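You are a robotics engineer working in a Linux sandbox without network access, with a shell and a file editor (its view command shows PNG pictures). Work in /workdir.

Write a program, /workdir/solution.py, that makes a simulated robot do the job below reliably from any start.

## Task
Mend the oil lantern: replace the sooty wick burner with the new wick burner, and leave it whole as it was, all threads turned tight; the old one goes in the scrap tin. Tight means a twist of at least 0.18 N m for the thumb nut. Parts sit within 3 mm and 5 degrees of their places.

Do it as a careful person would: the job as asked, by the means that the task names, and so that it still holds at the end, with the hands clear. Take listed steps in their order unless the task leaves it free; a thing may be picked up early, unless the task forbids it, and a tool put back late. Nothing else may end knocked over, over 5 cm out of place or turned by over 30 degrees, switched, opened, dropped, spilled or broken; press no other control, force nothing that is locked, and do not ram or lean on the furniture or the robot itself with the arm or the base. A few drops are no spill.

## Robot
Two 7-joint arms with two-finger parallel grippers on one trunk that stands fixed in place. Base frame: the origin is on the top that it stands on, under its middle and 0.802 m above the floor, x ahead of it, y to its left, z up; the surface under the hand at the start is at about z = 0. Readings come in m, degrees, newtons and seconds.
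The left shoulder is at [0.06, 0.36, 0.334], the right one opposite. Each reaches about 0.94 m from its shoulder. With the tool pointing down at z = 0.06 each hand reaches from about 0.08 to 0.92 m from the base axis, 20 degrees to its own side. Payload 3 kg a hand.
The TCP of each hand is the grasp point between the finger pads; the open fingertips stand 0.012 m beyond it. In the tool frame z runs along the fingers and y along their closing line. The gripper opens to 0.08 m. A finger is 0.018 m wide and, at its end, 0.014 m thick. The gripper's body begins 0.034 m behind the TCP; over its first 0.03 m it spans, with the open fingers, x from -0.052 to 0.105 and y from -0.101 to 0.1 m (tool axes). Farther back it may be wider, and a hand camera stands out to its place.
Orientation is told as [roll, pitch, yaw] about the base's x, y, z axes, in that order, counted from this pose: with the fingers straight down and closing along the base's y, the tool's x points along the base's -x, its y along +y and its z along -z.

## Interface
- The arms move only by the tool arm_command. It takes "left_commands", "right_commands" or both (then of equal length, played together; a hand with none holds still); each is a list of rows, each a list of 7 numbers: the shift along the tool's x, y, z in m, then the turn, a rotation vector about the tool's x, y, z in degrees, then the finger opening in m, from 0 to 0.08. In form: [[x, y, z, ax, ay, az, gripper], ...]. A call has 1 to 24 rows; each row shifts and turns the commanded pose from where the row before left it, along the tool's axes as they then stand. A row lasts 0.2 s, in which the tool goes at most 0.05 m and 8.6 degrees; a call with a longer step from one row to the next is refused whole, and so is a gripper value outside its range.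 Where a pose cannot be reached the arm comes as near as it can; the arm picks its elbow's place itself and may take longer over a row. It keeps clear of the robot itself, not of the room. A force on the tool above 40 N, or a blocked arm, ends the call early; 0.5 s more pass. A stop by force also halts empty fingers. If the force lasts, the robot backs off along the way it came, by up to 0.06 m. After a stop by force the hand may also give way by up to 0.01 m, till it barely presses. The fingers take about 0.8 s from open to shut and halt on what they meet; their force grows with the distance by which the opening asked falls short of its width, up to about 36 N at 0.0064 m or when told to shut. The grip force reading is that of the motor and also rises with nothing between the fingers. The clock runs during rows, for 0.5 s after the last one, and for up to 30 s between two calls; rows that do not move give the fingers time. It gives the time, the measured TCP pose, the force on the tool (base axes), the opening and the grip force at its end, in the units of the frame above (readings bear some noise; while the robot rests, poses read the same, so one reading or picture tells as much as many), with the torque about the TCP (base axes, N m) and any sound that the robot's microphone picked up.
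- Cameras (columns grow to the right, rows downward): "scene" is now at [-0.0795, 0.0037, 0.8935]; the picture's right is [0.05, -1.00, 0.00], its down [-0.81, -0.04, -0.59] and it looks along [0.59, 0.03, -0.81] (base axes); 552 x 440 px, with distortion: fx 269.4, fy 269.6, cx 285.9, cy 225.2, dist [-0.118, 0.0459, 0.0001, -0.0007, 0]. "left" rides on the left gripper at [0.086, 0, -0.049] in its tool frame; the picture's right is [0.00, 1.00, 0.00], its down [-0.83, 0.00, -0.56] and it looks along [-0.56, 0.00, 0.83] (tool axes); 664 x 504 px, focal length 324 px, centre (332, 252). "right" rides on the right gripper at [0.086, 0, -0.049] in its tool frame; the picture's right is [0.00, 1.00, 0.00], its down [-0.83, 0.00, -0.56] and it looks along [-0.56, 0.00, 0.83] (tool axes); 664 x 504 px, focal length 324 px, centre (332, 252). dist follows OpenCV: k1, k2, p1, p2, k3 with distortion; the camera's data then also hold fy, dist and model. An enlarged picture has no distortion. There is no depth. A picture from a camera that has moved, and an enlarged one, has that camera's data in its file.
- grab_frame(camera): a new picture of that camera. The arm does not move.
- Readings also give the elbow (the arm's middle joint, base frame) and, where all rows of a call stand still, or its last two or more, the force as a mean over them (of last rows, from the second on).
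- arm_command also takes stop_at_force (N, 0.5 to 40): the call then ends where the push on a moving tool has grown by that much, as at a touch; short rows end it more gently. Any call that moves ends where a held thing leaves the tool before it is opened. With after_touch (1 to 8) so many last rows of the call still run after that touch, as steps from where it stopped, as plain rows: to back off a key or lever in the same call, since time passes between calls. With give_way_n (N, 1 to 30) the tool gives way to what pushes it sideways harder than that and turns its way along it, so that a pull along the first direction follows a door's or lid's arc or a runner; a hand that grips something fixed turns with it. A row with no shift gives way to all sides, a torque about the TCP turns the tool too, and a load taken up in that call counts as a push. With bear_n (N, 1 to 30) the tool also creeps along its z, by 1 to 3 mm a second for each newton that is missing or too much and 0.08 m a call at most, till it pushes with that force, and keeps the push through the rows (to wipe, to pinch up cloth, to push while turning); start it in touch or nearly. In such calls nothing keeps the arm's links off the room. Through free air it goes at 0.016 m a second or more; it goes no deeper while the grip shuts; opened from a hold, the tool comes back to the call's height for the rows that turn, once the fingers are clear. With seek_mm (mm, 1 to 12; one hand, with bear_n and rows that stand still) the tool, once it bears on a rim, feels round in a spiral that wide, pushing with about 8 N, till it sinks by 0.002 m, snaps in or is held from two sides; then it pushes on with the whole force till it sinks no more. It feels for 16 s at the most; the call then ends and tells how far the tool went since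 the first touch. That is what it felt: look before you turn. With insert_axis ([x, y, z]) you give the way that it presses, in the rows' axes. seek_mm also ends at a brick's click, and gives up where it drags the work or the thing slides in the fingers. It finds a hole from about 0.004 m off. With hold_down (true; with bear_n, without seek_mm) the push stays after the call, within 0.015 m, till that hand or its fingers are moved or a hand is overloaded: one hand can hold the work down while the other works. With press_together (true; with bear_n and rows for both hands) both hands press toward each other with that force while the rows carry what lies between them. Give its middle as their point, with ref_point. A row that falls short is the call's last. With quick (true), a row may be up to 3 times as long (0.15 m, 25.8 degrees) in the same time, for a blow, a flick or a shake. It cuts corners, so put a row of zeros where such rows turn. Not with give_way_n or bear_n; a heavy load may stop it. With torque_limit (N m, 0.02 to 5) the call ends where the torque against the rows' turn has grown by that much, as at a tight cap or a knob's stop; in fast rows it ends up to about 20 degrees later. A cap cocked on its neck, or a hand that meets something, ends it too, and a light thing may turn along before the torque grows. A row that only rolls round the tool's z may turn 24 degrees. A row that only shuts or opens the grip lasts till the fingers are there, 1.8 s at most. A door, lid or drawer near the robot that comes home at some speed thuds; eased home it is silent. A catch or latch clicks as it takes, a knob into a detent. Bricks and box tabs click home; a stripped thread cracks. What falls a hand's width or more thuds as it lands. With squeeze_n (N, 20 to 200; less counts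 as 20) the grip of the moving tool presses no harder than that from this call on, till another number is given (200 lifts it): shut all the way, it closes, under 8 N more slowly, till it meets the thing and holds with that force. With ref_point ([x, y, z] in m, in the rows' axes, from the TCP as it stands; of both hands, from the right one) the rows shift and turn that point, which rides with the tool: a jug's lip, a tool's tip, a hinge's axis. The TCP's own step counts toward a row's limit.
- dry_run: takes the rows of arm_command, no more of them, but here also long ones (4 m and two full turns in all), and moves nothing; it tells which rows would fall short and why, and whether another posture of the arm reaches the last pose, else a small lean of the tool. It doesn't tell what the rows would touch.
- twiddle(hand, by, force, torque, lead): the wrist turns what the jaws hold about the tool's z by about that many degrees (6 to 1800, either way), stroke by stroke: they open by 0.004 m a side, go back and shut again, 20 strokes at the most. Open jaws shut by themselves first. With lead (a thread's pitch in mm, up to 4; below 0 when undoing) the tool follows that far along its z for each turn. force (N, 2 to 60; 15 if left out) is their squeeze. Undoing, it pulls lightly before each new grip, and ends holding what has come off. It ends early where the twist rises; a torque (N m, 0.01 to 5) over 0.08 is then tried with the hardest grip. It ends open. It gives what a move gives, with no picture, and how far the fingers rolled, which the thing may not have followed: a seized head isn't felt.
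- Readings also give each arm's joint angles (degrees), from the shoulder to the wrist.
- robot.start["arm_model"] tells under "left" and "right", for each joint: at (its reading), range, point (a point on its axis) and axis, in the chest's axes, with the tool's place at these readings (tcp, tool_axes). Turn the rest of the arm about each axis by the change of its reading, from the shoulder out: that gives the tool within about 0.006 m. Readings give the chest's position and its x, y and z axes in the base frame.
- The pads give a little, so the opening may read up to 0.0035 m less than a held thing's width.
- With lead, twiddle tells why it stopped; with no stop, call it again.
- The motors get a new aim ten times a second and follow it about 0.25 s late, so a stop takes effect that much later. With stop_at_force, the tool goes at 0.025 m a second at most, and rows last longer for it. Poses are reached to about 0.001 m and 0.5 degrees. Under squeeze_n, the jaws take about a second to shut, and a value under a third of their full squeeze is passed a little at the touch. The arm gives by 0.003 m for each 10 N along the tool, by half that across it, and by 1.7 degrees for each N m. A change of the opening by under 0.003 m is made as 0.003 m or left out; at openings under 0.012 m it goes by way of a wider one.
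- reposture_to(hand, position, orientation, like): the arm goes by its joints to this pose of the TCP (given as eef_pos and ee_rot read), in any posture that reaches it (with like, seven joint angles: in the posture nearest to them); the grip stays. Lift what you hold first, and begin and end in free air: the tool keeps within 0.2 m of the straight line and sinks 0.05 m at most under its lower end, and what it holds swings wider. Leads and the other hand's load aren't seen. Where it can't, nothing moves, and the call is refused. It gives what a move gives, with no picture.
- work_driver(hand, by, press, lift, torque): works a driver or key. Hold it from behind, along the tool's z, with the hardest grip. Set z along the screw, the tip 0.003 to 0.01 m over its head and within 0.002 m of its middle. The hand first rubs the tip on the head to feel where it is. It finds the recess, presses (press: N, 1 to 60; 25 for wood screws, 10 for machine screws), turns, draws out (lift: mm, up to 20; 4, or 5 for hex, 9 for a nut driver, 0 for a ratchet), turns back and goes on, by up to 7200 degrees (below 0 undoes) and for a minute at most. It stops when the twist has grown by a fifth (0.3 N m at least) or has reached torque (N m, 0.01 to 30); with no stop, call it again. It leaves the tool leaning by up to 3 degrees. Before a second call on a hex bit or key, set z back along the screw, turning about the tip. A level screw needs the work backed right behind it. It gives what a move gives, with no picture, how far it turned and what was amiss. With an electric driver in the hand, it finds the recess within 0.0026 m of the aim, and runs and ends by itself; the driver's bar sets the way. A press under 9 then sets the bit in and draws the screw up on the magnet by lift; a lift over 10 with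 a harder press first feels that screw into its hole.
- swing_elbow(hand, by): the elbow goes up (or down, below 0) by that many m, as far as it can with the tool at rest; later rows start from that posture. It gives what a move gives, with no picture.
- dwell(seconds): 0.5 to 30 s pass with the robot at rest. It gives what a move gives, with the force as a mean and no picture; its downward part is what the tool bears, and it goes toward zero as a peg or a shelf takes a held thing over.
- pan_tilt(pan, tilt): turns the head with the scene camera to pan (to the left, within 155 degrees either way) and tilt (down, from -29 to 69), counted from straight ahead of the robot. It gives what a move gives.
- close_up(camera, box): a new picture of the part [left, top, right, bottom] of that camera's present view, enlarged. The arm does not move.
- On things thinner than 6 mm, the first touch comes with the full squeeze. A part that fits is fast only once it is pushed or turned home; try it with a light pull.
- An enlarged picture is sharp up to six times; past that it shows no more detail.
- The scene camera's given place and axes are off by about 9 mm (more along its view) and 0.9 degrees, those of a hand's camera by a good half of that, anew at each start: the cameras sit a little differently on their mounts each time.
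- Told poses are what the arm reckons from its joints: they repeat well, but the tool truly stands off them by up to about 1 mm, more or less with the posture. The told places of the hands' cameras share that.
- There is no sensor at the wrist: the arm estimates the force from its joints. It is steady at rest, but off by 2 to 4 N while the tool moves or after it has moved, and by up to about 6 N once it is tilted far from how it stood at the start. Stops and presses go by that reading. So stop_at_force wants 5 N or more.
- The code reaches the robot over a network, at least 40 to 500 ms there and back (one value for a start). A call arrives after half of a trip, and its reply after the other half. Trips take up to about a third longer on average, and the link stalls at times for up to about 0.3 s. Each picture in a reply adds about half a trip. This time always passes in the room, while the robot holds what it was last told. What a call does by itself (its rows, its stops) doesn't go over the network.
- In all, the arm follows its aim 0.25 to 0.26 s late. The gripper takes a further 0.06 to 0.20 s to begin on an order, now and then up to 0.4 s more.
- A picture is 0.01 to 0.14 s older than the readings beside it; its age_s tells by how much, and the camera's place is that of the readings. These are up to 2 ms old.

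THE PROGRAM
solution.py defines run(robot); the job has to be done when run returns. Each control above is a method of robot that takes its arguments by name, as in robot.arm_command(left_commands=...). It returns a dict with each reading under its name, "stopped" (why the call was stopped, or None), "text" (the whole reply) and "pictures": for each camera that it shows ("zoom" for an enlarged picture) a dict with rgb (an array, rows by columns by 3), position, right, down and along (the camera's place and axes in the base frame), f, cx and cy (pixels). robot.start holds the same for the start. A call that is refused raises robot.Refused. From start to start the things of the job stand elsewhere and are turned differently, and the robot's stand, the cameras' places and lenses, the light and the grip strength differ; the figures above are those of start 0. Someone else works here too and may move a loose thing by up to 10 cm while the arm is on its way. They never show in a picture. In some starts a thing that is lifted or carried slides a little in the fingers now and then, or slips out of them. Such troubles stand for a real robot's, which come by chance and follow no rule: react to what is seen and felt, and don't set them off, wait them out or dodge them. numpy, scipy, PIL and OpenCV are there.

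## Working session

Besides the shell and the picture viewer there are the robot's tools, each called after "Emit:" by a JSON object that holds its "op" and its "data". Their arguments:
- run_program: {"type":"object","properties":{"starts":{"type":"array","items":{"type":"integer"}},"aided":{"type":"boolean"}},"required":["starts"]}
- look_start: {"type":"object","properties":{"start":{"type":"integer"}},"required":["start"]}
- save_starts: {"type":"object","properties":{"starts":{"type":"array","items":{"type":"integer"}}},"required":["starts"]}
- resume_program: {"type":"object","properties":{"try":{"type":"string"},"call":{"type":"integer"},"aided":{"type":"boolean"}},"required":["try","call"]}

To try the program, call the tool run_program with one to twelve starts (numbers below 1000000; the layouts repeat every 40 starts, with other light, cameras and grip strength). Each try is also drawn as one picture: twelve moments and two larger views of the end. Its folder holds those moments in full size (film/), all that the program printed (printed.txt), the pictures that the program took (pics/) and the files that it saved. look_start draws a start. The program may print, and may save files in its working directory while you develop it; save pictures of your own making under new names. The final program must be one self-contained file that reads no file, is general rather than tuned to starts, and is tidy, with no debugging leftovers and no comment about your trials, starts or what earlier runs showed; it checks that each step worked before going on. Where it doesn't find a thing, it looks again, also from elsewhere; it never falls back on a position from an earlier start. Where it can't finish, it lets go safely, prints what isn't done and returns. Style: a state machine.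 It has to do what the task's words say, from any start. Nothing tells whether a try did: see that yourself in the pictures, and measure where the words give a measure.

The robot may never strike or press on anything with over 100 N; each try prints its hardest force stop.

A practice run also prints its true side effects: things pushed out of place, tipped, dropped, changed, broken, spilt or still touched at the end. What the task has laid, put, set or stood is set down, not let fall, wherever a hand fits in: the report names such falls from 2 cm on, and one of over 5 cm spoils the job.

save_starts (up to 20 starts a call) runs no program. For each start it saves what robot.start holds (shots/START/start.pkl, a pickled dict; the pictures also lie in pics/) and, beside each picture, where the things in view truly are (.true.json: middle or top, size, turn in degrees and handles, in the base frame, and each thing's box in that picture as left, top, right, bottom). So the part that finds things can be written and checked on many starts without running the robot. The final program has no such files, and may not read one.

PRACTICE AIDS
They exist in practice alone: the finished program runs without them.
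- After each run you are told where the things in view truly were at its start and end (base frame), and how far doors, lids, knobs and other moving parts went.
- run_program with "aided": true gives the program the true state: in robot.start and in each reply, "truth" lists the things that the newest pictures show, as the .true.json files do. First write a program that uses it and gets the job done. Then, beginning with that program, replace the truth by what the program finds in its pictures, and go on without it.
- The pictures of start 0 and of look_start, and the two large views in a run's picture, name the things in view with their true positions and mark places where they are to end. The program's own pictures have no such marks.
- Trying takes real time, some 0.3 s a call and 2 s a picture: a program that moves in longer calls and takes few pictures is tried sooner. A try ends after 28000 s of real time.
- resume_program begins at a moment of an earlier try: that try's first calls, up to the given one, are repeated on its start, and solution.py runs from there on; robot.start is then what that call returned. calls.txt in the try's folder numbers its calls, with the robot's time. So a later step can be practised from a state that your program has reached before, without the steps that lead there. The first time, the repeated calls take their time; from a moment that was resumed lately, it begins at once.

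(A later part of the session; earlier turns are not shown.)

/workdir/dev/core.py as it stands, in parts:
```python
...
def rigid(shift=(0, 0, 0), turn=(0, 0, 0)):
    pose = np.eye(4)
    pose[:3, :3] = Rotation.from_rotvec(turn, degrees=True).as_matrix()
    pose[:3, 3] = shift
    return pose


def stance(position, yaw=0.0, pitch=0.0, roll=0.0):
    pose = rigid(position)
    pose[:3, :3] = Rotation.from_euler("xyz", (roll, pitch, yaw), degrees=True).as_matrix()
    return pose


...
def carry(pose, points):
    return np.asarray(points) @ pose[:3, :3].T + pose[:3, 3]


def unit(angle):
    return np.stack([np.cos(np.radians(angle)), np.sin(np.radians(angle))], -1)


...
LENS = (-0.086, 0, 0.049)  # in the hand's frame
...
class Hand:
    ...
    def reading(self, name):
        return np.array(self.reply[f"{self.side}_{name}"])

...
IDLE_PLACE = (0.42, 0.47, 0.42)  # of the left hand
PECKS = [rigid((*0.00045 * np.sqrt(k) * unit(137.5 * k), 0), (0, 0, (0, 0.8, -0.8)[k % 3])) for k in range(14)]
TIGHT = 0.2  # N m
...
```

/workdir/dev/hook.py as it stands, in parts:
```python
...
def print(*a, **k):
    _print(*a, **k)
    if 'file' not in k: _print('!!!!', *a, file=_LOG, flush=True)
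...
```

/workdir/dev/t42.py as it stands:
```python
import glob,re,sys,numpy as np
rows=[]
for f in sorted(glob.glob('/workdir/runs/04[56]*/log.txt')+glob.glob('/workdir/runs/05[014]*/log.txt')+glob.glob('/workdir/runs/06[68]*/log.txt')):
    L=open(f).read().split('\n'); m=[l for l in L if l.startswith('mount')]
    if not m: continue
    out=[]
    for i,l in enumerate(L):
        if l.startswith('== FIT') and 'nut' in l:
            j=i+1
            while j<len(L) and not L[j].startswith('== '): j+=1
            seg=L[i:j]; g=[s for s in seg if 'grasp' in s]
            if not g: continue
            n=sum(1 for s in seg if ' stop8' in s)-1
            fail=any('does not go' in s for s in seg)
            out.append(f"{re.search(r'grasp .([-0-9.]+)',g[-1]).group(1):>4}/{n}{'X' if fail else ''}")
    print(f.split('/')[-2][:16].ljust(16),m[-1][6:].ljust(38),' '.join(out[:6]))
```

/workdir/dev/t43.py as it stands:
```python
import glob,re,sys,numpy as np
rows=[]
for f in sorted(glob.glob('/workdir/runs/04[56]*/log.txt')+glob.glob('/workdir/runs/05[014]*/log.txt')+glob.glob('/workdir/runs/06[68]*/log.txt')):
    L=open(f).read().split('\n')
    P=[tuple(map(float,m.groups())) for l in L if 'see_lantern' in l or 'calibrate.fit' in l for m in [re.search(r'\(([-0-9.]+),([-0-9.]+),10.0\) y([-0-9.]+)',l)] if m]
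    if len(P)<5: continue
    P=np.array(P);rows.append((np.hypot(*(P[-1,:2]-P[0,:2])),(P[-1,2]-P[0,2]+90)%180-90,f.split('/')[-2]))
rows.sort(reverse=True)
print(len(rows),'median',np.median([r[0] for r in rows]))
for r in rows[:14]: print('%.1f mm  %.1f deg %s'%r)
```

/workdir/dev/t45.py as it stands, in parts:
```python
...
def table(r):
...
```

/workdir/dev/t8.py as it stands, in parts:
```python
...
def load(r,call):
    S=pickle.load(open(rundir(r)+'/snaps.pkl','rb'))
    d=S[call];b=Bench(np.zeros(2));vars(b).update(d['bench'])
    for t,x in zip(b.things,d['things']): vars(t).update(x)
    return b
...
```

```bash
cd /workdir/dev && cat > t46.py <<'EOF'
from t45 import *
for d in sorted(glob.glob('/workdir/runs/05[04]*')+glob.glob('/workdir/runs/06[68]*')):
    r=d.split('/')[-1]
    try: T=table(r)
    except Exception as e: print(r,'x',e);continue
    A=np.vstack([np.c_[stance((0,0,0),*c[3:])[:3,:2],np.eye(3)] for n,c,o,rot,J in T]);y=np.concatenate([t[2] for t in T])
    x=np.linalg.lstsq(A,y,rcond=None)[0];e=(y-A@x).reshape(-1,3);k=norm(e,axis=1).argmax()
    print(r.ljust(16),'hand',np.round(x[:2],1),'base',np.round(x[2:],1),'rms',np.round(e.std(0),2),'max',np.round(e[k],1),T[k][0],np.round(T[k][1][3:]))
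EOF
python3 t46.py; grep -n "def look" -A12 core_0*.py | head -40; python3 - <<'EOF'
import pickle,glob
for f in sorted(glob.glob('/workdir/shots/*/start.pkl'))[:3]:
    d=pickle.load(open(f,'rb'));print(f,list(d.keys()));print({k:v for k,v in d['pictures']['right'].items() if k!='rgb'}, d['right_eef_pos'],d['right_ee_rot'])
EOF
```

```text
050_start83      hand [0.1 0. ] base [-1.   0.3  0.6] rms [0.21 0.19 0.18] max [1.2 0.2 0.2] 389 [123.  -0.  -0.]
050_start84      hand [ 0.1 -0. ] base [ 0.7 -0.   0.4] rms [0.17 0.18 0.15] max [-0.7  0.6  0.1] 665 [154.   0.   0.]
050_start85      hand [0.1 0.1] base [ 0.9 -0.4  0.6] rms [0.19 0.19 0.18] max [ 0.4 -0.4 -0.5] 35 [62.  0. -0.]
050_start86      hand [0.1 0. ] base [ 0.6 -0.6  0.5] rms [0.17 0.19 0.17] max [ 0.1 -0.  -0.7] 157 [34. -0. -0.]
050_start87      hand [0.1 0. ] base [-1.2  0.   0.7] rms [0.17 0.22 0.18] max [-0.6  0.5  0.1] 759 [100.   0.  -0.]
050_start88      hand [ 0.1 -0. ] base [-1.  -0.6  0.6] rms [0.18 0.19 0.19] max [0.  0.6 0.8] 268 [41. -0.  0.]
050_start89      hand [ 0.2 -0. ] base [ 0.6 -0.6  0.5] rms [0.16 0.24 0.2 ] max [ 0.2  1.  -0.2] 385 [107.   0.  -0.]
050_start90      hand [0.1 0. ] base [ 0.7 -0.7  0.6] rms [0.19 0.19 0.2 ] max [ 0.2  0.4 -0.5] 260 [168.   0.   0.]
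050_start91      hand [0. 0.] base [0.1 1.  0.7] rms [0.2  0.15 0.16] max [-0.2 -0.4 -0.5] 579 [166.   0.   0.]
050_start92      hand [0. 0.] base [-0.9  0.1  0.5] rms [0.18 0.21 0.15] max [-0.1 -1.2 -0.1] 71 [42. -0. -0.]
050_start93      hand [ 0.1 -0. ] base [0.8 0.1 0.5] rms [0.18 0.17 0.18] max [-0.3  0.6  0.1] 235 [27.  0. -0.]
050_start94      hand [ 0.1 -0. ] base [ 0.1 -0.8  0.4] rms [0.17 0.2  0.16] max [-0.6  0.2 -0.2] 669 [104.   0.   0.]
054_start107     hand [0.1 0. ] base [1.  0.  0.7] rms [0.17 0.18 0.15] max [-0.2  0.5 -0.4] 285 [-56.   0.   0.]
054_start108     hand [ 0. -0.] base [-1.1 -0.   0.7] rms [0.17 0.18 0.18] max [-0.3 -0.1 -1.1] 145 [104.   0.   0.]
054_start109     hand [ 0. -0.] base [ 0.1 -0.9  0.5] rms [0.15 0.18 0.19] max [-0.2  0.  -1.1] 65 [89. -0. -0.]
054_start110     hand [0.1 0. ] base [-0.4 -0.7  0.5] rms [0.17 0.19 0.17] max [0.7 0.6 0.1] 465 [101.   0.  -0.]
054_start111     hand [ 0.1 -0. ] base [ 0.9 -0.1  0.5] rms [0.2 0.2 0.2] max [-0.3 -0.5  1.3] 600 [145.  -0.   0.]
054_start112     hand [0.1 0. ] base [0.5 0.2 0.4] rms [0.18 0.2  0.15] max [-0.5  0.3 -0. ] 540 [113.  -0.   0.]
054_start113     hand [ 0.1 -0. ] base [ 0.  -0.9  0.5] rms [0.21 0.19 0.19] max [0.5 0.3 0.7] 188 [72.  0.  0.]
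054_start114     hand [ 0. -0.] base [0.9 0.5 0.7] rms [0.19 0.18 0.16] max [ 0.8  0.1 -0.1] 487 [50.  0. -0.]
054_start115     hand [ 0. -0.] base [-0.8 -0.   0.4] rms [0.16 0.2  0.16] max [-0.3  0.2  0.4] 582 [79. -0.  0.]
054_start116     hand [ 0. -0.] base [-0.6  0.6  0.5] rms [0.18 0.16 0.18] max [0.2 0.7 0.4] 446 [158.  -0.   0.]
054_start117     hand [ 0.1 -0. ] base [-0.2  0.7  0.4] rms [0.16 0.17 0.16] max [-0.1  0.5 -0.3] 307 [ 9. -0. -0.]
054_start118     hand [0. 0.] base [-0.6  0.8  0.7] rms [0.18 0.17 0.17] max [ 0.6 -0.6 -0.2] 59 [88.  0. -0.]
066_start119     hand [0. 0.] base [-0.4 -0.7  0.4] rms [0.15 0.17 0.16] max [0.2 0.5 0.3] 296 [48.  0.  0.]
066_start120     hand [ 0.1 -0. ] base [-0.2  0.7  0.5] rms [0.2  0.19 0.15] max [ 0.   1.1 -0.2] 730 [170.  -0.   0.]
066_start121     hand [0.1 0. ] base [1.  0.2 0.7] rms [0.16 0.19 0.17] max [0.2 0.9 0.2] 881 [104.  -0.   0.]
066_start122     hand [ 0.1 -0. ] base [-0.6 -0.9  0.6] rms [0.17 0.21 0.2 ] max [-0.3  0.3 -1. ] 163 [25.  0.  0.]
066_start123     hand [ 0.1 -0. ] base [0.8 0.5 0.6] rms [0.18 0.2  0.19] max [0.7 0.2 0.8] 347 [55. -0. -0.]
066_start124     hand [ 0. -0.] base [-0.2 -0.6  0.4] rms [0.18 0.18 0.18] max [0.3 0.2 0.9] 478 [158.  -0.   0.]
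066_start125     hand [-0.4  0. ] base [-0.1  0.7  0.2] rms [0.14 0.16 0.16] max [-0.1  0.2 -0.5] 276 [162.  -0.   0.]
066_start126     hand [0. 0.] base [0.9 0.  0.6] rms [0.16 0.19 0.17] max [0.1 0.6 0. ] 47 [36.  0.  0.]
068_start21012   hand [ 0. -0.] base [-0.7 -0.6  0.6] rms [0.18 0.19 0.2 ] max [ 0.3 -1.1 -0.3] 604 [131.   0.  -0.]
068_start24015   hand [-1.9  0. ] base [ 0.8 -0.4 -0.8] rms [0.18 0.18 0.17] max [-0.6 -0.3  0.1] 546 [134.  -0.   0.]
core_021.py:501:    def look(self):
core_021.py-502-        view = View(self.robot.grab_frame(camera="right")["pictures"]["right"], self.mount, self.grey)
core_021.py-503-        for face in finger_faces(float(self.hand.reading("width"))):
core_021.py-504-            view.screen(carry(view.told @ inv(self.lens), face))
core_021.py-505-        return view
core_021.py-506-
core_021.py:507:    def look_over_table(self):
core_021.py-508-        views = []
core_021.py-509-        for place in sorted(SURVEY_PLACES, key=lambda place: norm(place - self.hand.aim[:3, 3])):
core_021.py-510-            self.travel(stance(place))
core_021.py-511-            views.append(self.look())
core_021.py-512-        return views
core_021.py-513-
core_021.py-514-    def all_over_board(self):
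core_021.py-515-        return carry(self.board, lattice(ticks(0.15, 0.1), ticks(0.4, 0.1)))
core_021.py-516-
core_021.py-517-    def lantern_shape(self):
core_021.py-518-        shape = FRAME + ([] if self.old.fitted or self.new.fitted else SOCKET)
core_021.py-519-        for nut in self.nuts:
--
core_028.py:524:    def look(self):
core_028.py-525-        """Takes a picture. The camera's told place is rid of its steady offset from the arm's readings."""
core_028.py-526-        picture = self.robot.grab_frame(camera="right")["pictures"]["right"]
core_028.py-527-        self.offsets.append(picture["position"] - carry(self.hand.pose, LENS))
core_028.py-528-        hand = rigid(self.offsets[-1] - np.median(self.offsets, 0)) @ self.hand.pose
core_028.py-529-        view = View(picture, hand, self.mount, self.grey)
core_028.py-530-        for face in finger_faces(float(self.hand.reading("width"))):
core_028.py-531-            view.screen(carry(hand, face))
core_028.py-532-        return view
core_028.py-533-
core_028.py:534:    def look_over_table(self):
core_028.py-535-        views = []
core_028.py-536-        for place in sorted(SURVEY_PLACES, key=lambda place: norm(place - self.hand.aim[:3, 3])):
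core_028.py-537-            self.travel(stance(place))
core_028.py-538-            views.append(self.look())
core_028.py-539-        return views
core_028.py-540-
core_028.py-541-    def all_over_board(self):
core_028.py-542-        return carry(self.board, lattice(ticks(0.15, 0.1), ticks(0.4, 0.1)))
core_028.py-543-
/workdir/shots/0/start.pkl ['stopped', 'text', 'time_s', 'left_eef_pos', 'left_ee_rot', 'left_ft_force', 'left_wrist_torque', 'left_width', 'left_grip_force', 'left_joint angles', 'left_elbow', 'right_eef_pos', 'right_ee_rot', 'right_ft_force', 'right_wrist_torque', 'right_width', 'right_grip_force', 'right_joint angles', 'right_elbow', 'chest position', 'chest axes', 'head pan, tilt', 'pictures', 'arm_model']
{'position': array([ 0.4167, -0.3583,  0.4095]), 'right': array([-0.0034,  1.    , -0.0038]), 'down': array([0.8275, 0.005 , 0.5615]), 'along': array([ 0.5615, -0.0012, -0.8275]), 'f': 323.6, 'cx': 332.0, 'cy': 252.0, 'age_s': 0.041} [0.5035, -0.3572, 0.3597] [-0.1, 0.1, 0.2]
/workdir/shots/1/start.pkl ['stopped', 'text', 'time_s', 'left_eef_pos', 'left_ee_rot', 'left_ft_force', 'left_wrist_torque', 'left_width', 'left_grip_force', 'left_joint angles', 'left_elbow', 'right_eef_pos', 'right_ee_rot', 'right_ft_force', 'right_wrist_torque', 'right_width', 'right_grip_force', 'right_joint angles', 'right_elbow', 'chest position', 'chest axes', 'head pan, tilt', 'pictures', 'arm_model']
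{'position': array([ 0.444 , -0.2886,  0.4131]), 'right': array([-1.5e-03,  1.0e+00,  7.0e-04]), 'down': array([8.271e-01, 8.000e-04, 5.621e-01]), 'along': array([ 0.5621,  0.0015, -0.8271]), 'f': 323.6, 'cx': 332.0, 'cy': 252.0, 'age_s': 0.037} [0.5298, -0.2895, 0.3637] [0.0, 0.0, 0.0]
/workdir/shots/10/start.pkl ['stopped', 'text', 'time_s', 'left_eef_pos', 'left_ee_rot', 'left_ft_force', 'left_wrist_torque', 'left_width', 'left_grip_force', 'left_joint angles', 'left_elbow', 'right_eef_pos', 'right_ee_rot', 'right_ft_force', 'right_wrist_torque', 'right_width', 'right_grip_force', 'right_joint angles', 'right_elbow', 'chest position', 'chest axes', 'head pan, tilt', 'pictures', 'arm_model']
{'position': array([ 0.4779, -0.2682,  0.4592]), 'right': array([ 1.6e-03,  1.0e+00, -2.0e-04]), 'down': array([ 0.8273, -0.0012,  0.5619]), 'along': array([ 0.5619, -0.0011, -0.8273]), 'f': 323.6, 'cx': 332.0, 'cy': 252.0, 'age_s': 0.04} [0.5635, -0.2677, 0.4095] [0.0, 0.0, 0.0]
```

```bash
cd /workdir/dev && python3 - <<'EOF'
s=open('core.py').read()
old='''        """Takes a picture. The camera's told place is rid of its steady offset from the arm's readings."""
        picture = self.robot.grab_frame(camera="right")["pictures"]["right"]
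        self.offsets.append(picture["position"] - carry(self.hand.pose, LENS))
        hand = rigid(self.offsets[-1] - np.median(self.offsets, 0)) @ self.hand.pose
'''
new='''        """Takes a picture.

        The camera's told place is off the arm's last reading by one steady offset on the hand and one
        in the room. What is left over is how far the hand has settled since that reading.
        """
        picture, hand = self.robot.grab_frame(camera="right")["pictures"]["right"], self.hand.pose
        self.offsets.append(np.c_[hand[:3, :3], np.eye(3), picture["position"] - carry(hand, LENS)])
        terms, offsets = np.hsplit(np.vstack(self.offsets), [6])
        left_over = offsets - terms @ np.linalg.lstsq(terms, offsets, rcond=None)[0]
        hand = rigid(left_over[-3:, 0]) @ hand
'''
assert old in s
s=s.replace(old,new)
old='PECKS = [rigid((*0.00045 * np.sqrt(k) * unit(137.5 * k), 0), (0, 0, (0, 0.8, -0.8)[k % 3])) for k in range(14)]'
new='PECKS = [rigid((*0.0005 * np.sqrt(k) * unit(137.5 * k), 0), (0, 0, (0, 0.8, -0.8)[k % 3])) for k in range(26)]'
assert old in s
s=s.replace(old,new)
open('core.py','w').write(s)
EOF
cat > t47.py <<'EOF'
from t45 import *
for r in ('068_start24015','068_start21012','066_start125'):
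    O=[];out=[]
    for n,c,o,rot,J in table(r):
        hand=stance(c[:3],*c[3:]);O.append(np.c_[hand[:3,:3],np.eye(3),o])
        terms, offsets = np.hsplit(np.vstack(O), [6])
        out.append((offsets - terms @ np.linalg.lstsq(terms, offsets, rcond=None)[0])[-3:,0])
    out=np.array(out);print(r,np.round(out[:12].T,1),'rms',out.std(0),'max',abs(out).max(0),sep='\n')
EOF
python3 t47.py; cat mk.sh; bash mk.sh; cd ..; wc -l solution.py
```

```text
068_start24015
[[-0.   0.   0.2  0.   0.  -0.1  0.1  0.   0.   0.2 -0.1  0.1]
 [-0.  -0.1 -0.2  0.3 -0.   0.   0.   0.1  0.1 -0.3 -0.2 -0.1]
 [-0.  -0.  -0.1 -0.   0.  -0.   0.  -0.1 -0.2 -0.   0.1 -0.2]]
rms
[0.1683 0.1734 0.1687]
max
[0.5734 0.4749 0.5004]
068_start21012
[[-0.  -0.  -0.2  0.   0.   0.   0.   0.  -0.1 -0.2  0.1 -0.1]
 [-0.  -0.  -0.  -0.  -0.  -0.   0.1 -0.2  0.1  0.1 -0.3 -0. ]
 [ 0.   0.  -0.   0.1 -0.1  0.1 -0.1 -0.2  0.1 -0.1  0.  -0.2]]
rms
[0.17   0.1842 0.1955]
max
[0.3732 1.1656 0.7531]
066_start125
[[ 0.  -0.  -0.   0.1 -0.   0.1  0.  -0.1 -0.   0.   0.   0.1]
 [ 0.  -0.1 -0.  -0.   0.  -0.   0.  -0.   0.1  0.1  0.3 -0. ]
 [ 0.   0.1  0.1 -0.   0.  -0.  -0.1 -0.3 -0.1 -0.2 -0.   0.2]]
rms
[0.1399 0.1575 0.1551]
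max
[0.3542 0.4244 0.4987]
#!/bin/sh
cd /workdir/dev && cat core.py hook.py > ../solution.py && python3 -m py_compile ../solution.py && echo built
built
1780 solution.py
```

Emit:
{"op": "run_program", "data": {"starts": [24015,125], "aided": true}}

```text
start 24015: the program ran to its end; ended at 1293 s after 773 calls; force stops 0; side effects: none; picture: runs/069_start24015/film.png
truly, at the start (base frame, m): lantern base middle [0.561, -0.101, 0.088], turned 100.0 degrees; new wick burner middle [0.766, -0.219, 0.033], turned -172.0 degrees; glass chimney middle [0.561, -0.101, 0.1], turned 100.0 degrees; lantern hood middle [0.561, -0.101, 0.17], turned 100.0 degrees; thumb nut middle [0.57, -0.152, 0.163], turned 100.0 degrees; thumb nut middle [0.552, -0.05, 0.163], turned 100.0 degrees; sooty wick burner middle [0.561, -0.101, 0.073], turned 100.0 degrees; scrap tin top [0.651, 0.167, 0.014], turned 90.0 degrees; scrap tin middle [0.651, 0.167, 0.025], turned 90.0 degrees; grey work board middle [0.637, -0.163, 0.01], turned 90.0 degrees; lantern leaflet middle [0.304, -0.06, 0.133], turned 93.0 degrees
truly, at the end (base frame, m): lantern base middle [0.56, -0.102, 0.088], turned 99.0 degrees; new wick burner middle [0.56, -0.102, 0.073], turned -90.0 degrees; glass chimney middle [0.56, -0.101, 0.1], turned 99.0 degrees; lantern hood middle [0.561, -0.101, 0.17], turned 99.0 degrees; thumb nut middle [0.568, -0.153, 0.163], turned 143.0 degrees; thumb nut middle [0.552, -0.05, 0.163], turned 162.0 degrees; sooty wick burner middle [0.654, 0.172, 0.037], turned 36.0 degrees; scrap tin top [0.651, 0.167, 0.014], turned 90.0 degrees
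PARK: the hood slipped out of the fingers
The lantern is mended.

start 125: the program ran to its end; ended at 1246 s after 739 calls; force stops 0; side effects: none; picture: runs/069_start125/film.png
truly, at the start (base frame, m): lantern base middle [0.559, -0.052, 0.088], turned 107.0 degrees; new wick burner middle [0.639, -0.433, 0.033], turned -135.0 degrees; glass chimney middle [0.559, -0.052, 0.1], turned 107.0 degrees; lantern hood middle [0.559, -0.052, 0.17], turned 107.0 degrees; thumb nut middle [0.575, -0.101, 0.163], turned 107.0 degrees; thumb nut middle [0.543, -0.002, 0.163], turned 107.0 degrees; sooty wick burner middle [0.559, -0.052, 0.073], turned 107.0 degrees; scrap tin top [0.607, 0.178, 0.014], turned 90.0 degrees; grey work board middle [0.59, -0.152, 0.01], turned 90.0 degrees; scrap tin middle [0.607, 0.178, 0.025], turned 90.0 degrees; lantern leaflet middle [0.269, -0.105, 0.133], turned 87.0 degrees
truly, at the end (base frame, m): lantern base middle [0.555, -0.036, 0.088], turned 104.0 degrees; new wick burner middle [0.555, -0.036, 0.073], turned -19.0 degrees; glass chimney middle [0.555, -0.035, 0.1], turned 104.0 degrees; lantern hood middle [0.554, -0.037, 0.17], turned 104.0 degrees; thumb nut middle [0.568, -0.086, 0.163], turned -10.0 degrees; thumb nut middle [0.542, 0.014, 0.163], turned 166.0 degrees; sooty wick burner middle [0.611, 0.181, 0.037], turned 35.0 degrees; scrap tin top [0.608, 0.178, 0.014], turned 90.0 degrees; lantern leaflet middle [0.269, -0.105, 0.133], turned 87.0 degrees
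The lantern is mended.
```

```bash
cd /workdir && cp dev/core_067.py solution.py; sed -i "s#06\[68\]#06[689]#" dev/t42.py dev/t43.py; python3 dev/t42.py | tail -3; for r in 069_start24015 069_start125; do grep -n "grasp\|calibrate.fit\|^mount\|!!!!" runs/$r/log.txt | cut -c1-140; done; grep -n "see_seated\| T " runs/069_start125/log.txt | awk 'NR%14==1 || NR%14==2' | cut -c1-170 | head -40
```

```text
068_start24015   (4.6,7.7,8.8) y-0.3 p0.1 r-0.6          1.0/9  1.8/14X  1.5/14X  1.3/14X  0.7/14X  1.9/14X
069_start125     (-1.0,6.0,2.5) y0.4 p0.2 r-0.5         -1.7/1 -0.9/1
069_start24015   (4.4,6.2,7.8) y-0.3 p0.2 r-0.6          0.2/1  0.1/1
29:    [3] calibrate.fit [11, 13, 15, 17, 19, 21, 23] (560.5,-101.3,10.0) y100.2 p0.0 r0.0 q0.94 1.5s
30:mount (4.4,6.2,7.8) y-0.3 p0.2 r-0.6
338:!!!! PARK: the hood slipped out of the fingers
413:      grasp (0.8,0.2,-23.8) y0.0 p0.0 r-0.1
446:      grasp (0.7,0.4,-91.2) y0.0 p0.1 r0.3
480:      grasp (-0.1,0.1,-27.5) y-90.0 p0.1 r-0.1
510:      grasp (0.2,-0.0,-17.8) y-0.0 p0.1 r-0.1
753:      grasp (0.1,0.1,-16.9) y0.0 p0.0 r0.0
1069:!!!! The lantern is mended.
29:    [3] calibrate.fit [11, 13, 15, 17, 19, 21, 23] (559.3,-51.4,10.0) y107.4 p0.0 r0.0 q0.92 1.5s
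30:mount (-1.0,6.0,2.5) y0.4 p0.2 r-0.5
480:      grasp (0.1,-0.2,-23.8) y0.0 p0.0 r-0.1
513:      grasp (1.5,-0.6,-92.2) y-0.0 p-0.1 r0.3
547:      grasp (0.1,0.1,-27.2) y90.1 p-0.1 r-0.2
578:      grasp (-1.7,-0.3,-17.0) y0.0 p0.0 r0.0
781:      grasp (-0.9,-0.1,-16.8) y0.0 p-0.1 r0.0
1014:!!!! The lantern is mended.
4:#3 T L(559,-52,10 y107) new(639,-433,10 y-135) ch(559,-52,50 y107) hd(559,-52,151 y107) n(575,-101,155 y107) n(543,-2,155 y107) old(559,-52,50 y107)
6:#5 T L(559,-52,10 y107) new(639,-433,10 y-135) ch(559,-52,50 y107) hd(559,-52,151 y107) n(575,-101,155 y107) n(543,-2,155 y107) old(559,-52,50 y107)
46:#29 T L(559,-52,10 y107) new(639,-433,10 y-135) ch(559,-52,50 y107) hd(559,-52,151 y107) n(575,-101,155 y107) n(543,-2,155 y107) old(559,-52,50 y107) tin(607,178,10 y9
49:    [12] see_seated.fit [29] (574.1,-101.6,155.9) y105.8 p0.0 r0.0 q0.79 0.0s
103:#71 T L(558,-53,10 y106) new(639,-433,10 y-135) ch(558,-53,50 y106) hd(558,-53,151 y106) n(572,-103,159 y-68) n(544,-3,155 y106) old(558,-54,50 y106) tin(607,178,10 y
105:    [26] see_seated.fit [71] (572.0,-103.6,159.1) y105.9 p0.0 r0.0 q0.76 0.0s
156:#110 T L(557,-56,10 y105) new(639,-433,10 y-135) ch(557,-56,50 y105) hd(557,-56,151 y105) n(570,-106,161 y-63) n(543,-6,155 y105) old(557,-57,50 y105) tin(607,178,10 
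159:#112 T L(557,-56,10 y105) new(639,-433,10 y-135) ch(557,-56,50 y105) hd(557,-56,151 y105) n(570,-106,165 y-63) n(543,-6,155 y105) old(557,-57,50 y105) tin(607,178,10 
216:#151 T L(555,-54,10 y107) new(639,-433,10 y-135) ch(556,-54,50 y107) hd(556,-54,152 y107) n(716,-163,10 y-106) n(540,-4,157 y107) old(556,-54,50 y107) tin(607,178,10 
218:    [56] see_seated.fit [151] (539.0,-4.5,157.5) y107.4 p0.0 r0.0 q0.90 0.0s
272:#193 T L(551,-49,10 y113) new(639,-433,10 y-135) ch(552,-50,50 y113) hd(552,-50,152 y113) n(716,-163,10 y-106) n(531,-1,161 y-67) old(551,-50,50 y113) tin(607,178,10 
274:    [70] see_seated.fit [193] (530.3,-2.0,161.3) y113.4 p0.0 r0.0 q0.85 0.0s
327:#232 T L(550,-48,10 y114) new(639,-433,10 y-135) ch(550,-49,50 y114) hd(551,-48,152 y114) n(716,-163,10 y-106) n(528,-1,161 y-64) old(550,-48,50 y115) tin(607,178,10 
330:#234 T L(550,-48,10 y114) new(639,-433,10 y-135) ch(550,-49,50 y114) hd(551,-48,152 y114) n(716,-163,10 y-106) n(528,-1,165 y-64) old(550,-48,50 y115) tin(607,178,10 
393:#279 T L(549,-47,10 y115) new(639,-433,10 y-135) ch(550,-48,50 y115) hd(550,-47,152 y115) n(716,-163,10 y-106) n(714,-323,10 y57) old(550,-47,50 y115)
400:#283 T L(549,-47,10 y115) new(639,-433,10 y-135) ch(550,-48,50 y115) hd(550,-47,152 y115) n(716,-163,10 y-106) n(714,-323,10 y57) old(550,-47,50 y115) tin(607,178,10 
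501:#356 T L(549,-47,10 y115) new(550,-47,50 y-8) ch(575,-243,10 y47) hd(515,-382,10 y87) n(716,-163,10 y-106) n(714,-323,10 y57) old(610,180,14 y35) tin(607,178,10 y90)
510:#362 T L(549,-47,10 y115) new(550,-47,50 y-8) ch(558,8,191 y114 t1) hd(515,-382,10 y87) n(716,-163,10 y-106) n(714,-323,10 y57) old(610,180,14 y35) tin(607,178,10 y90
608:#430 T L(550,-48,10 y116) new(551,-48,50 y-7) ch(550,-47,50 y115) hd(550,-48,152 y116) n(573,-94,160 y-55) n(714,-323,10 y57) old(610,180,14 y35) tin(607,178,10 y90)
610:    [138] see_seated.fit [430] (573.7,-94.1,160.5) y116.5 p0.0 r0.0 q0.86 0.0s
678:#486 T L(554,-51,10 y118) new(555,-51,50 y-5) ch(554,-50,50 y118) hd(554,-51,152 y118) n(579,-96,157 y125) n(714,-323,10 y57) old(610,180,14 y35) tin(607,178,10 y90)
680:    [152] see_seated.fit [486] (579.7,-96.0,157.0) y119.4 p0.0 r0.0 q0.80 0.0s
746:#539 T L(557,-51,10 y119) new(557,-52,50 y-3) ch(557,-51,50 y119) hd(557,-52,151 y119) n(582,-96,155 y17) n(714,-323,10 y57) old(610,180,14 y35) tin(607,178,10 y90)
749:#541 T L(557,-51,10 y119) new(557,-51,50 y-4) ch(557,-50,50 y119) hd(556,-52,151 y119) n(582,-96,155 y9) n(714,-323,10 y57) old(610,180,14 y35) tin(607,178,10 y90)
821:#592 T L(558,-43,10 y112) new(558,-43,50 y-11) ch(558,-42,50 y111) hd(557,-44,151 y112) n(577,-91,155 y-2) n(539,5,160 y-59) old(611,180,14 y35) tin(608,178,10 y90)
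823:    [182] see_seated.fit [592] (539.2,5.7,159.8) y110.7 p0.0 r0.0 q0.80 0.0s
891:#648 T L(556,-39,10 y108) new(557,-39,50 y-15) ch(557,-39,50 y108) hd(556,-40,151 y108) n(573,-88,155 y-6) n(540,10,156 y117) old(611,180,14 y35) tin(608,178,10 y90)
893:    [196] see_seated.fit [648] (540.7,10.7,156.2) y107.6 p0.0 r0.0 q0.78 0.0s
957:#699 T L(556,-38,10 y107) new(557,-38,50 y-16) ch(556,-37,50 y107) hd(556,-39,152 y107) n(571,-87,155 y-7) n(541,12,156 y-83) old(611,181,14 y35) tin(608,178,10 y90)
961:#702 T L(556,-38,10 y107) new(557,-38,50 y-16) ch(556,-37,50 y107) hd(556,-39,151 y107) n(571,-87,155 y-7) n(541,12,156 y-103) old(611,181,14 y35) tin(608,178,10 y90)
1007:#735 T L(555,-36,10 y104) new(555,-36,50 y-19) ch(555,-35,50 y104) hd(554,-37,151 y104) n(568,-86,155 y-10) n(542,14,155 y166) old(611,181,14 y35) tin(608,178,10 y90
1009:#737 T L(555,-36,10 y104) new(555,-36,50 y-19) ch(555,-35,50 y104) hd(554,-37,151 y104) n(568,-86,155 y-10) n(542,14,155 y166) old(611,181,14 y35) tin(608,178,10 y90
```

```bash
cd /workdir && cp dev/core.py dev/core_069.py; ls runs | wc -l; grep -l "chimney slipped" runs/0[3-6]*/printed.txt | while read f; do echo "$f: $(grep -c 'chimney slipped' $f) [$(grep 'chimney slipped' $f | cut -d: -f1 | tr '\n' ' ')] $(tail -1 $f | cut -c1-60)"; done; echo; cat runs/0[3-6]*/printed.txt | grep "slipped out" | sort | uniq -c | sort -rn | head -30
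```

```text
258
runs/034_start25/printed.txt: 1 [PICK_UP ] The lantern is mended.
runs/036_start0/printed.txt: 1 [PARK ] Not done: fit the second thumb nut.
runs/036_start31/printed.txt: 1 [FIT ] The lantern is mended.
runs/036_start32/printed.txt: 1 [PARK ] The lantern is mended.
runs/036_start33/printed.txt: 1 [FIT ] The lantern is mended.
runs/036_start34/printed.txt: 2 [PICK_UP FIT ] The lantern is mended.
runs/036_start36/printed.txt: 1 [FIT ] The lantern is mended.
runs/036_start38/printed.txt: 1 [FIT ] The lantern is mended.
runs/036_start39/printed.txt: 1 [PARK ] The lantern is mended.
runs/037_start3/printed.txt: 1 [FIT ] The lantern is mended.
runs/038_start3/printed.txt: 1 [FIT ] The lantern is mended.
runs/038_start4/printed.txt: 1 [FIT ] Not done: fit the second thumb nut.
runs/038_start5/printed.txt: 1 [FIT ] The lantern is mended.
runs/047_start60/printed.txt: 2 [TAKE_OFF FIT ] The lantern is mended.
runs/047_start63/printed.txt: 2 [TAKE_OFF FIT ] The lantern is mended.
runs/047_start65/printed.txt: 2 [TAKE_OFF FIT ] The lantern is mended.
runs/047_start67/printed.txt: 2 [TAKE_OFF FIT ] The lantern is mended.
runs/047_start73/printed.txt: 1 [FIT ] Not done: fit the second thumb nut.
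runs/047_start76/printed.txt: 2 [TAKE_OFF FIT ] The lantern is mended.
runs/047_start78/printed.txt: 1 [FIT ] The lantern is mended.
runs/050_start90/printed.txt: 1 [TAKE_OFF ] The lantern is mended.
runs/054_start109/printed.txt: 1 [TAKE_OFF ] The lantern is mended.
runs/055_start4802/printed.txt: 1 [PICK_UP ] The lantern is mended.
runs/056_start12008/printed.txt: 1 [PICK_UP ] The lantern is mended.
runs/063_start108/printed.txt: 1 [PICK_UP ] The lantern is mended.
runs/066_start123/printed.txt: 1 [TAKE_OFF ] The lantern is mended.
runs/067_start21012/printed.txt: 2 [TAKE_OFF TAKE_OFF ] Not done: fit the second thumb nut.
runs/067_start23014/printed.txt: 1 [PICK_UP ] The lantern is mended.

     20 FIT: the new burner slipped out of the fingers
     18 PARK: the hood slipped out of the fingers
     17 FIT: the first thumb nut slipped out of the fingers
     16 FIT: the chimney slipped out of the fingers
     15 PARK: the second thumb nut slipped out of the fingers
     14 PARK: the first thumb nut slipped out of the fingers
     13 UNSCREW: the first thumb nut slipped out of the fingers
     11 TAKE_OFF: the sooty burner slipped out of the fingers
     10 TAKE_OFF: the chimney slipped out of the fingers
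     10 FIT: the second thumb nut slipped out of the fingers
      9 UNSCREW: the second thumb nut slipped out of the fingers
      9 STAND_UP: the first thumb nut slipped out of the fingers
      8 SCRAP: the sooty burner slipped out of the fingers
      7 PICK_UP: the first thumb nut slipped out of the fingers
      6 PICK_UP: the second thumb nut slipped out of the fingers
      6 PICK_UP: the chimney slipped out of the fingers
      6 FIT: the hood slipped out of the fingers
      5 PICK_UP: the new burner slipped out of the fingers
      4 STAND_UP: the second thumb nut slipped out of the fingers
      4 RETRIEVE: the first thumb nut slipped out of the fingers
      3 RETRIEVE: the new burner slipped out of the fingers
      3 PARK: the chimney slipped out of the fingers
      2 WITHDRAW: the second thumb nut slipped out of the fingers
      2 RETRIEVE: the second thumb nut slipped out of the fingers
      2 RETRIEVE: the hood slipped out of the fingers
      1 WITHDRAW: the hood slipped out of the fingers
      1 TAKE_OFF: the hood slipped out of the fingers
      1 STAND_UP: the new burner slipped out of the fingers
      1 STAND_UP: the hood slipped out of the fingers
      1 PICK_UP: the hood slipped out of the fingers
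```

```bash
cd /workdir && cat runs/067_start21012/printed.txt | head -30; grep -n "left the tool\|slip" runs/067_start21012/calls.txt | head; sed -n 1,5p runs/067_start21012/calls.txt | cut -c1-200; wc -l runs/067_start21012/calls.txt
```

```text
TAKE_OFF: the chimney slipped out of the fingers
TAKE_OFF: the chimney slipped out of the fingers
HUNT: cannot find the chimney
HUNT: cannot find the chimney
HUNT: cannot find the chimney
HUNT: cannot find the chimney
Not done: park the chimney.
Not done: scrap the sooty burner.
Not done: fit the new burner.
Not done: fit the chimney.
Not done: fit the hood.
Not done: fit the first thumb nut.
Not done: fit the second thumb nut.
1 3.2 s arm_command
2 5.4 s arm_command
3 5.4 s grab_frame
4 6.4 s arm_command
5 6.5 s grab_frame
744 runs/067_start21012/calls.txt
```

```bash
cd /workdir && cp dev/core.py solution.py && diff dev/core_067.py solution.py; awk 'length>120' solution.py | wc -l; python3 -m pyflakes solution.py 2>&1 | head; md5sum solution.py
```

```text
922c922
< PECKS = [rigid((*0.00045 * np.sqrt(k) * unit(137.5 * k), 0), (0, 0, (0, 0.8, -0.8)[k % 3])) for k in range(14)]
---
> PECKS = [rigid((*0.0005 * np.sqrt(k) * unit(137.5 * k), 0), (0, 0, (0, 0.8, -0.8)[k % 3])) for k in range(26)]
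977,980c977,986
<         """Takes a picture. The camera's told place is rid of its steady offset from the arm's readings."""
<         picture = self.robot.grab_frame(camera="right")["pictures"]["right"]
<         self.offsets.append(picture["position"] - carry(self.hand.pose, LENS))
<         hand = rigid(self.offsets[-1] - np.median(self.offsets, 0)) @ self.hand.pose
---
>         """Takes a picture.
> 
>         The camera's told place is off the arm's last reading by one steady offset on the hand and one
>         in the room. What is left over is how far the hand has settled since that reading.
>         """
>         picture, hand = self.robot.grab_frame(camera="right")["pictures"]["right"], self.hand.pose
>         self.offsets.append(np.c_[hand[:3, :3], np.eye(3), picture["position"] - carry(hand, LENS)])
>         terms, offsets = np.hsplit(np.vstack(self.offsets), [6])
>         left_over = offsets - terms @ np.linalg.lstsq(terms, offsets, rcond=None)[0]
>         hand = rigid(left_over[-3:, 0]) @ hand
0
python3.13: No module named pyflakes
e82889d95ed0bb06ff52b07ffc818db8  solution.py
```

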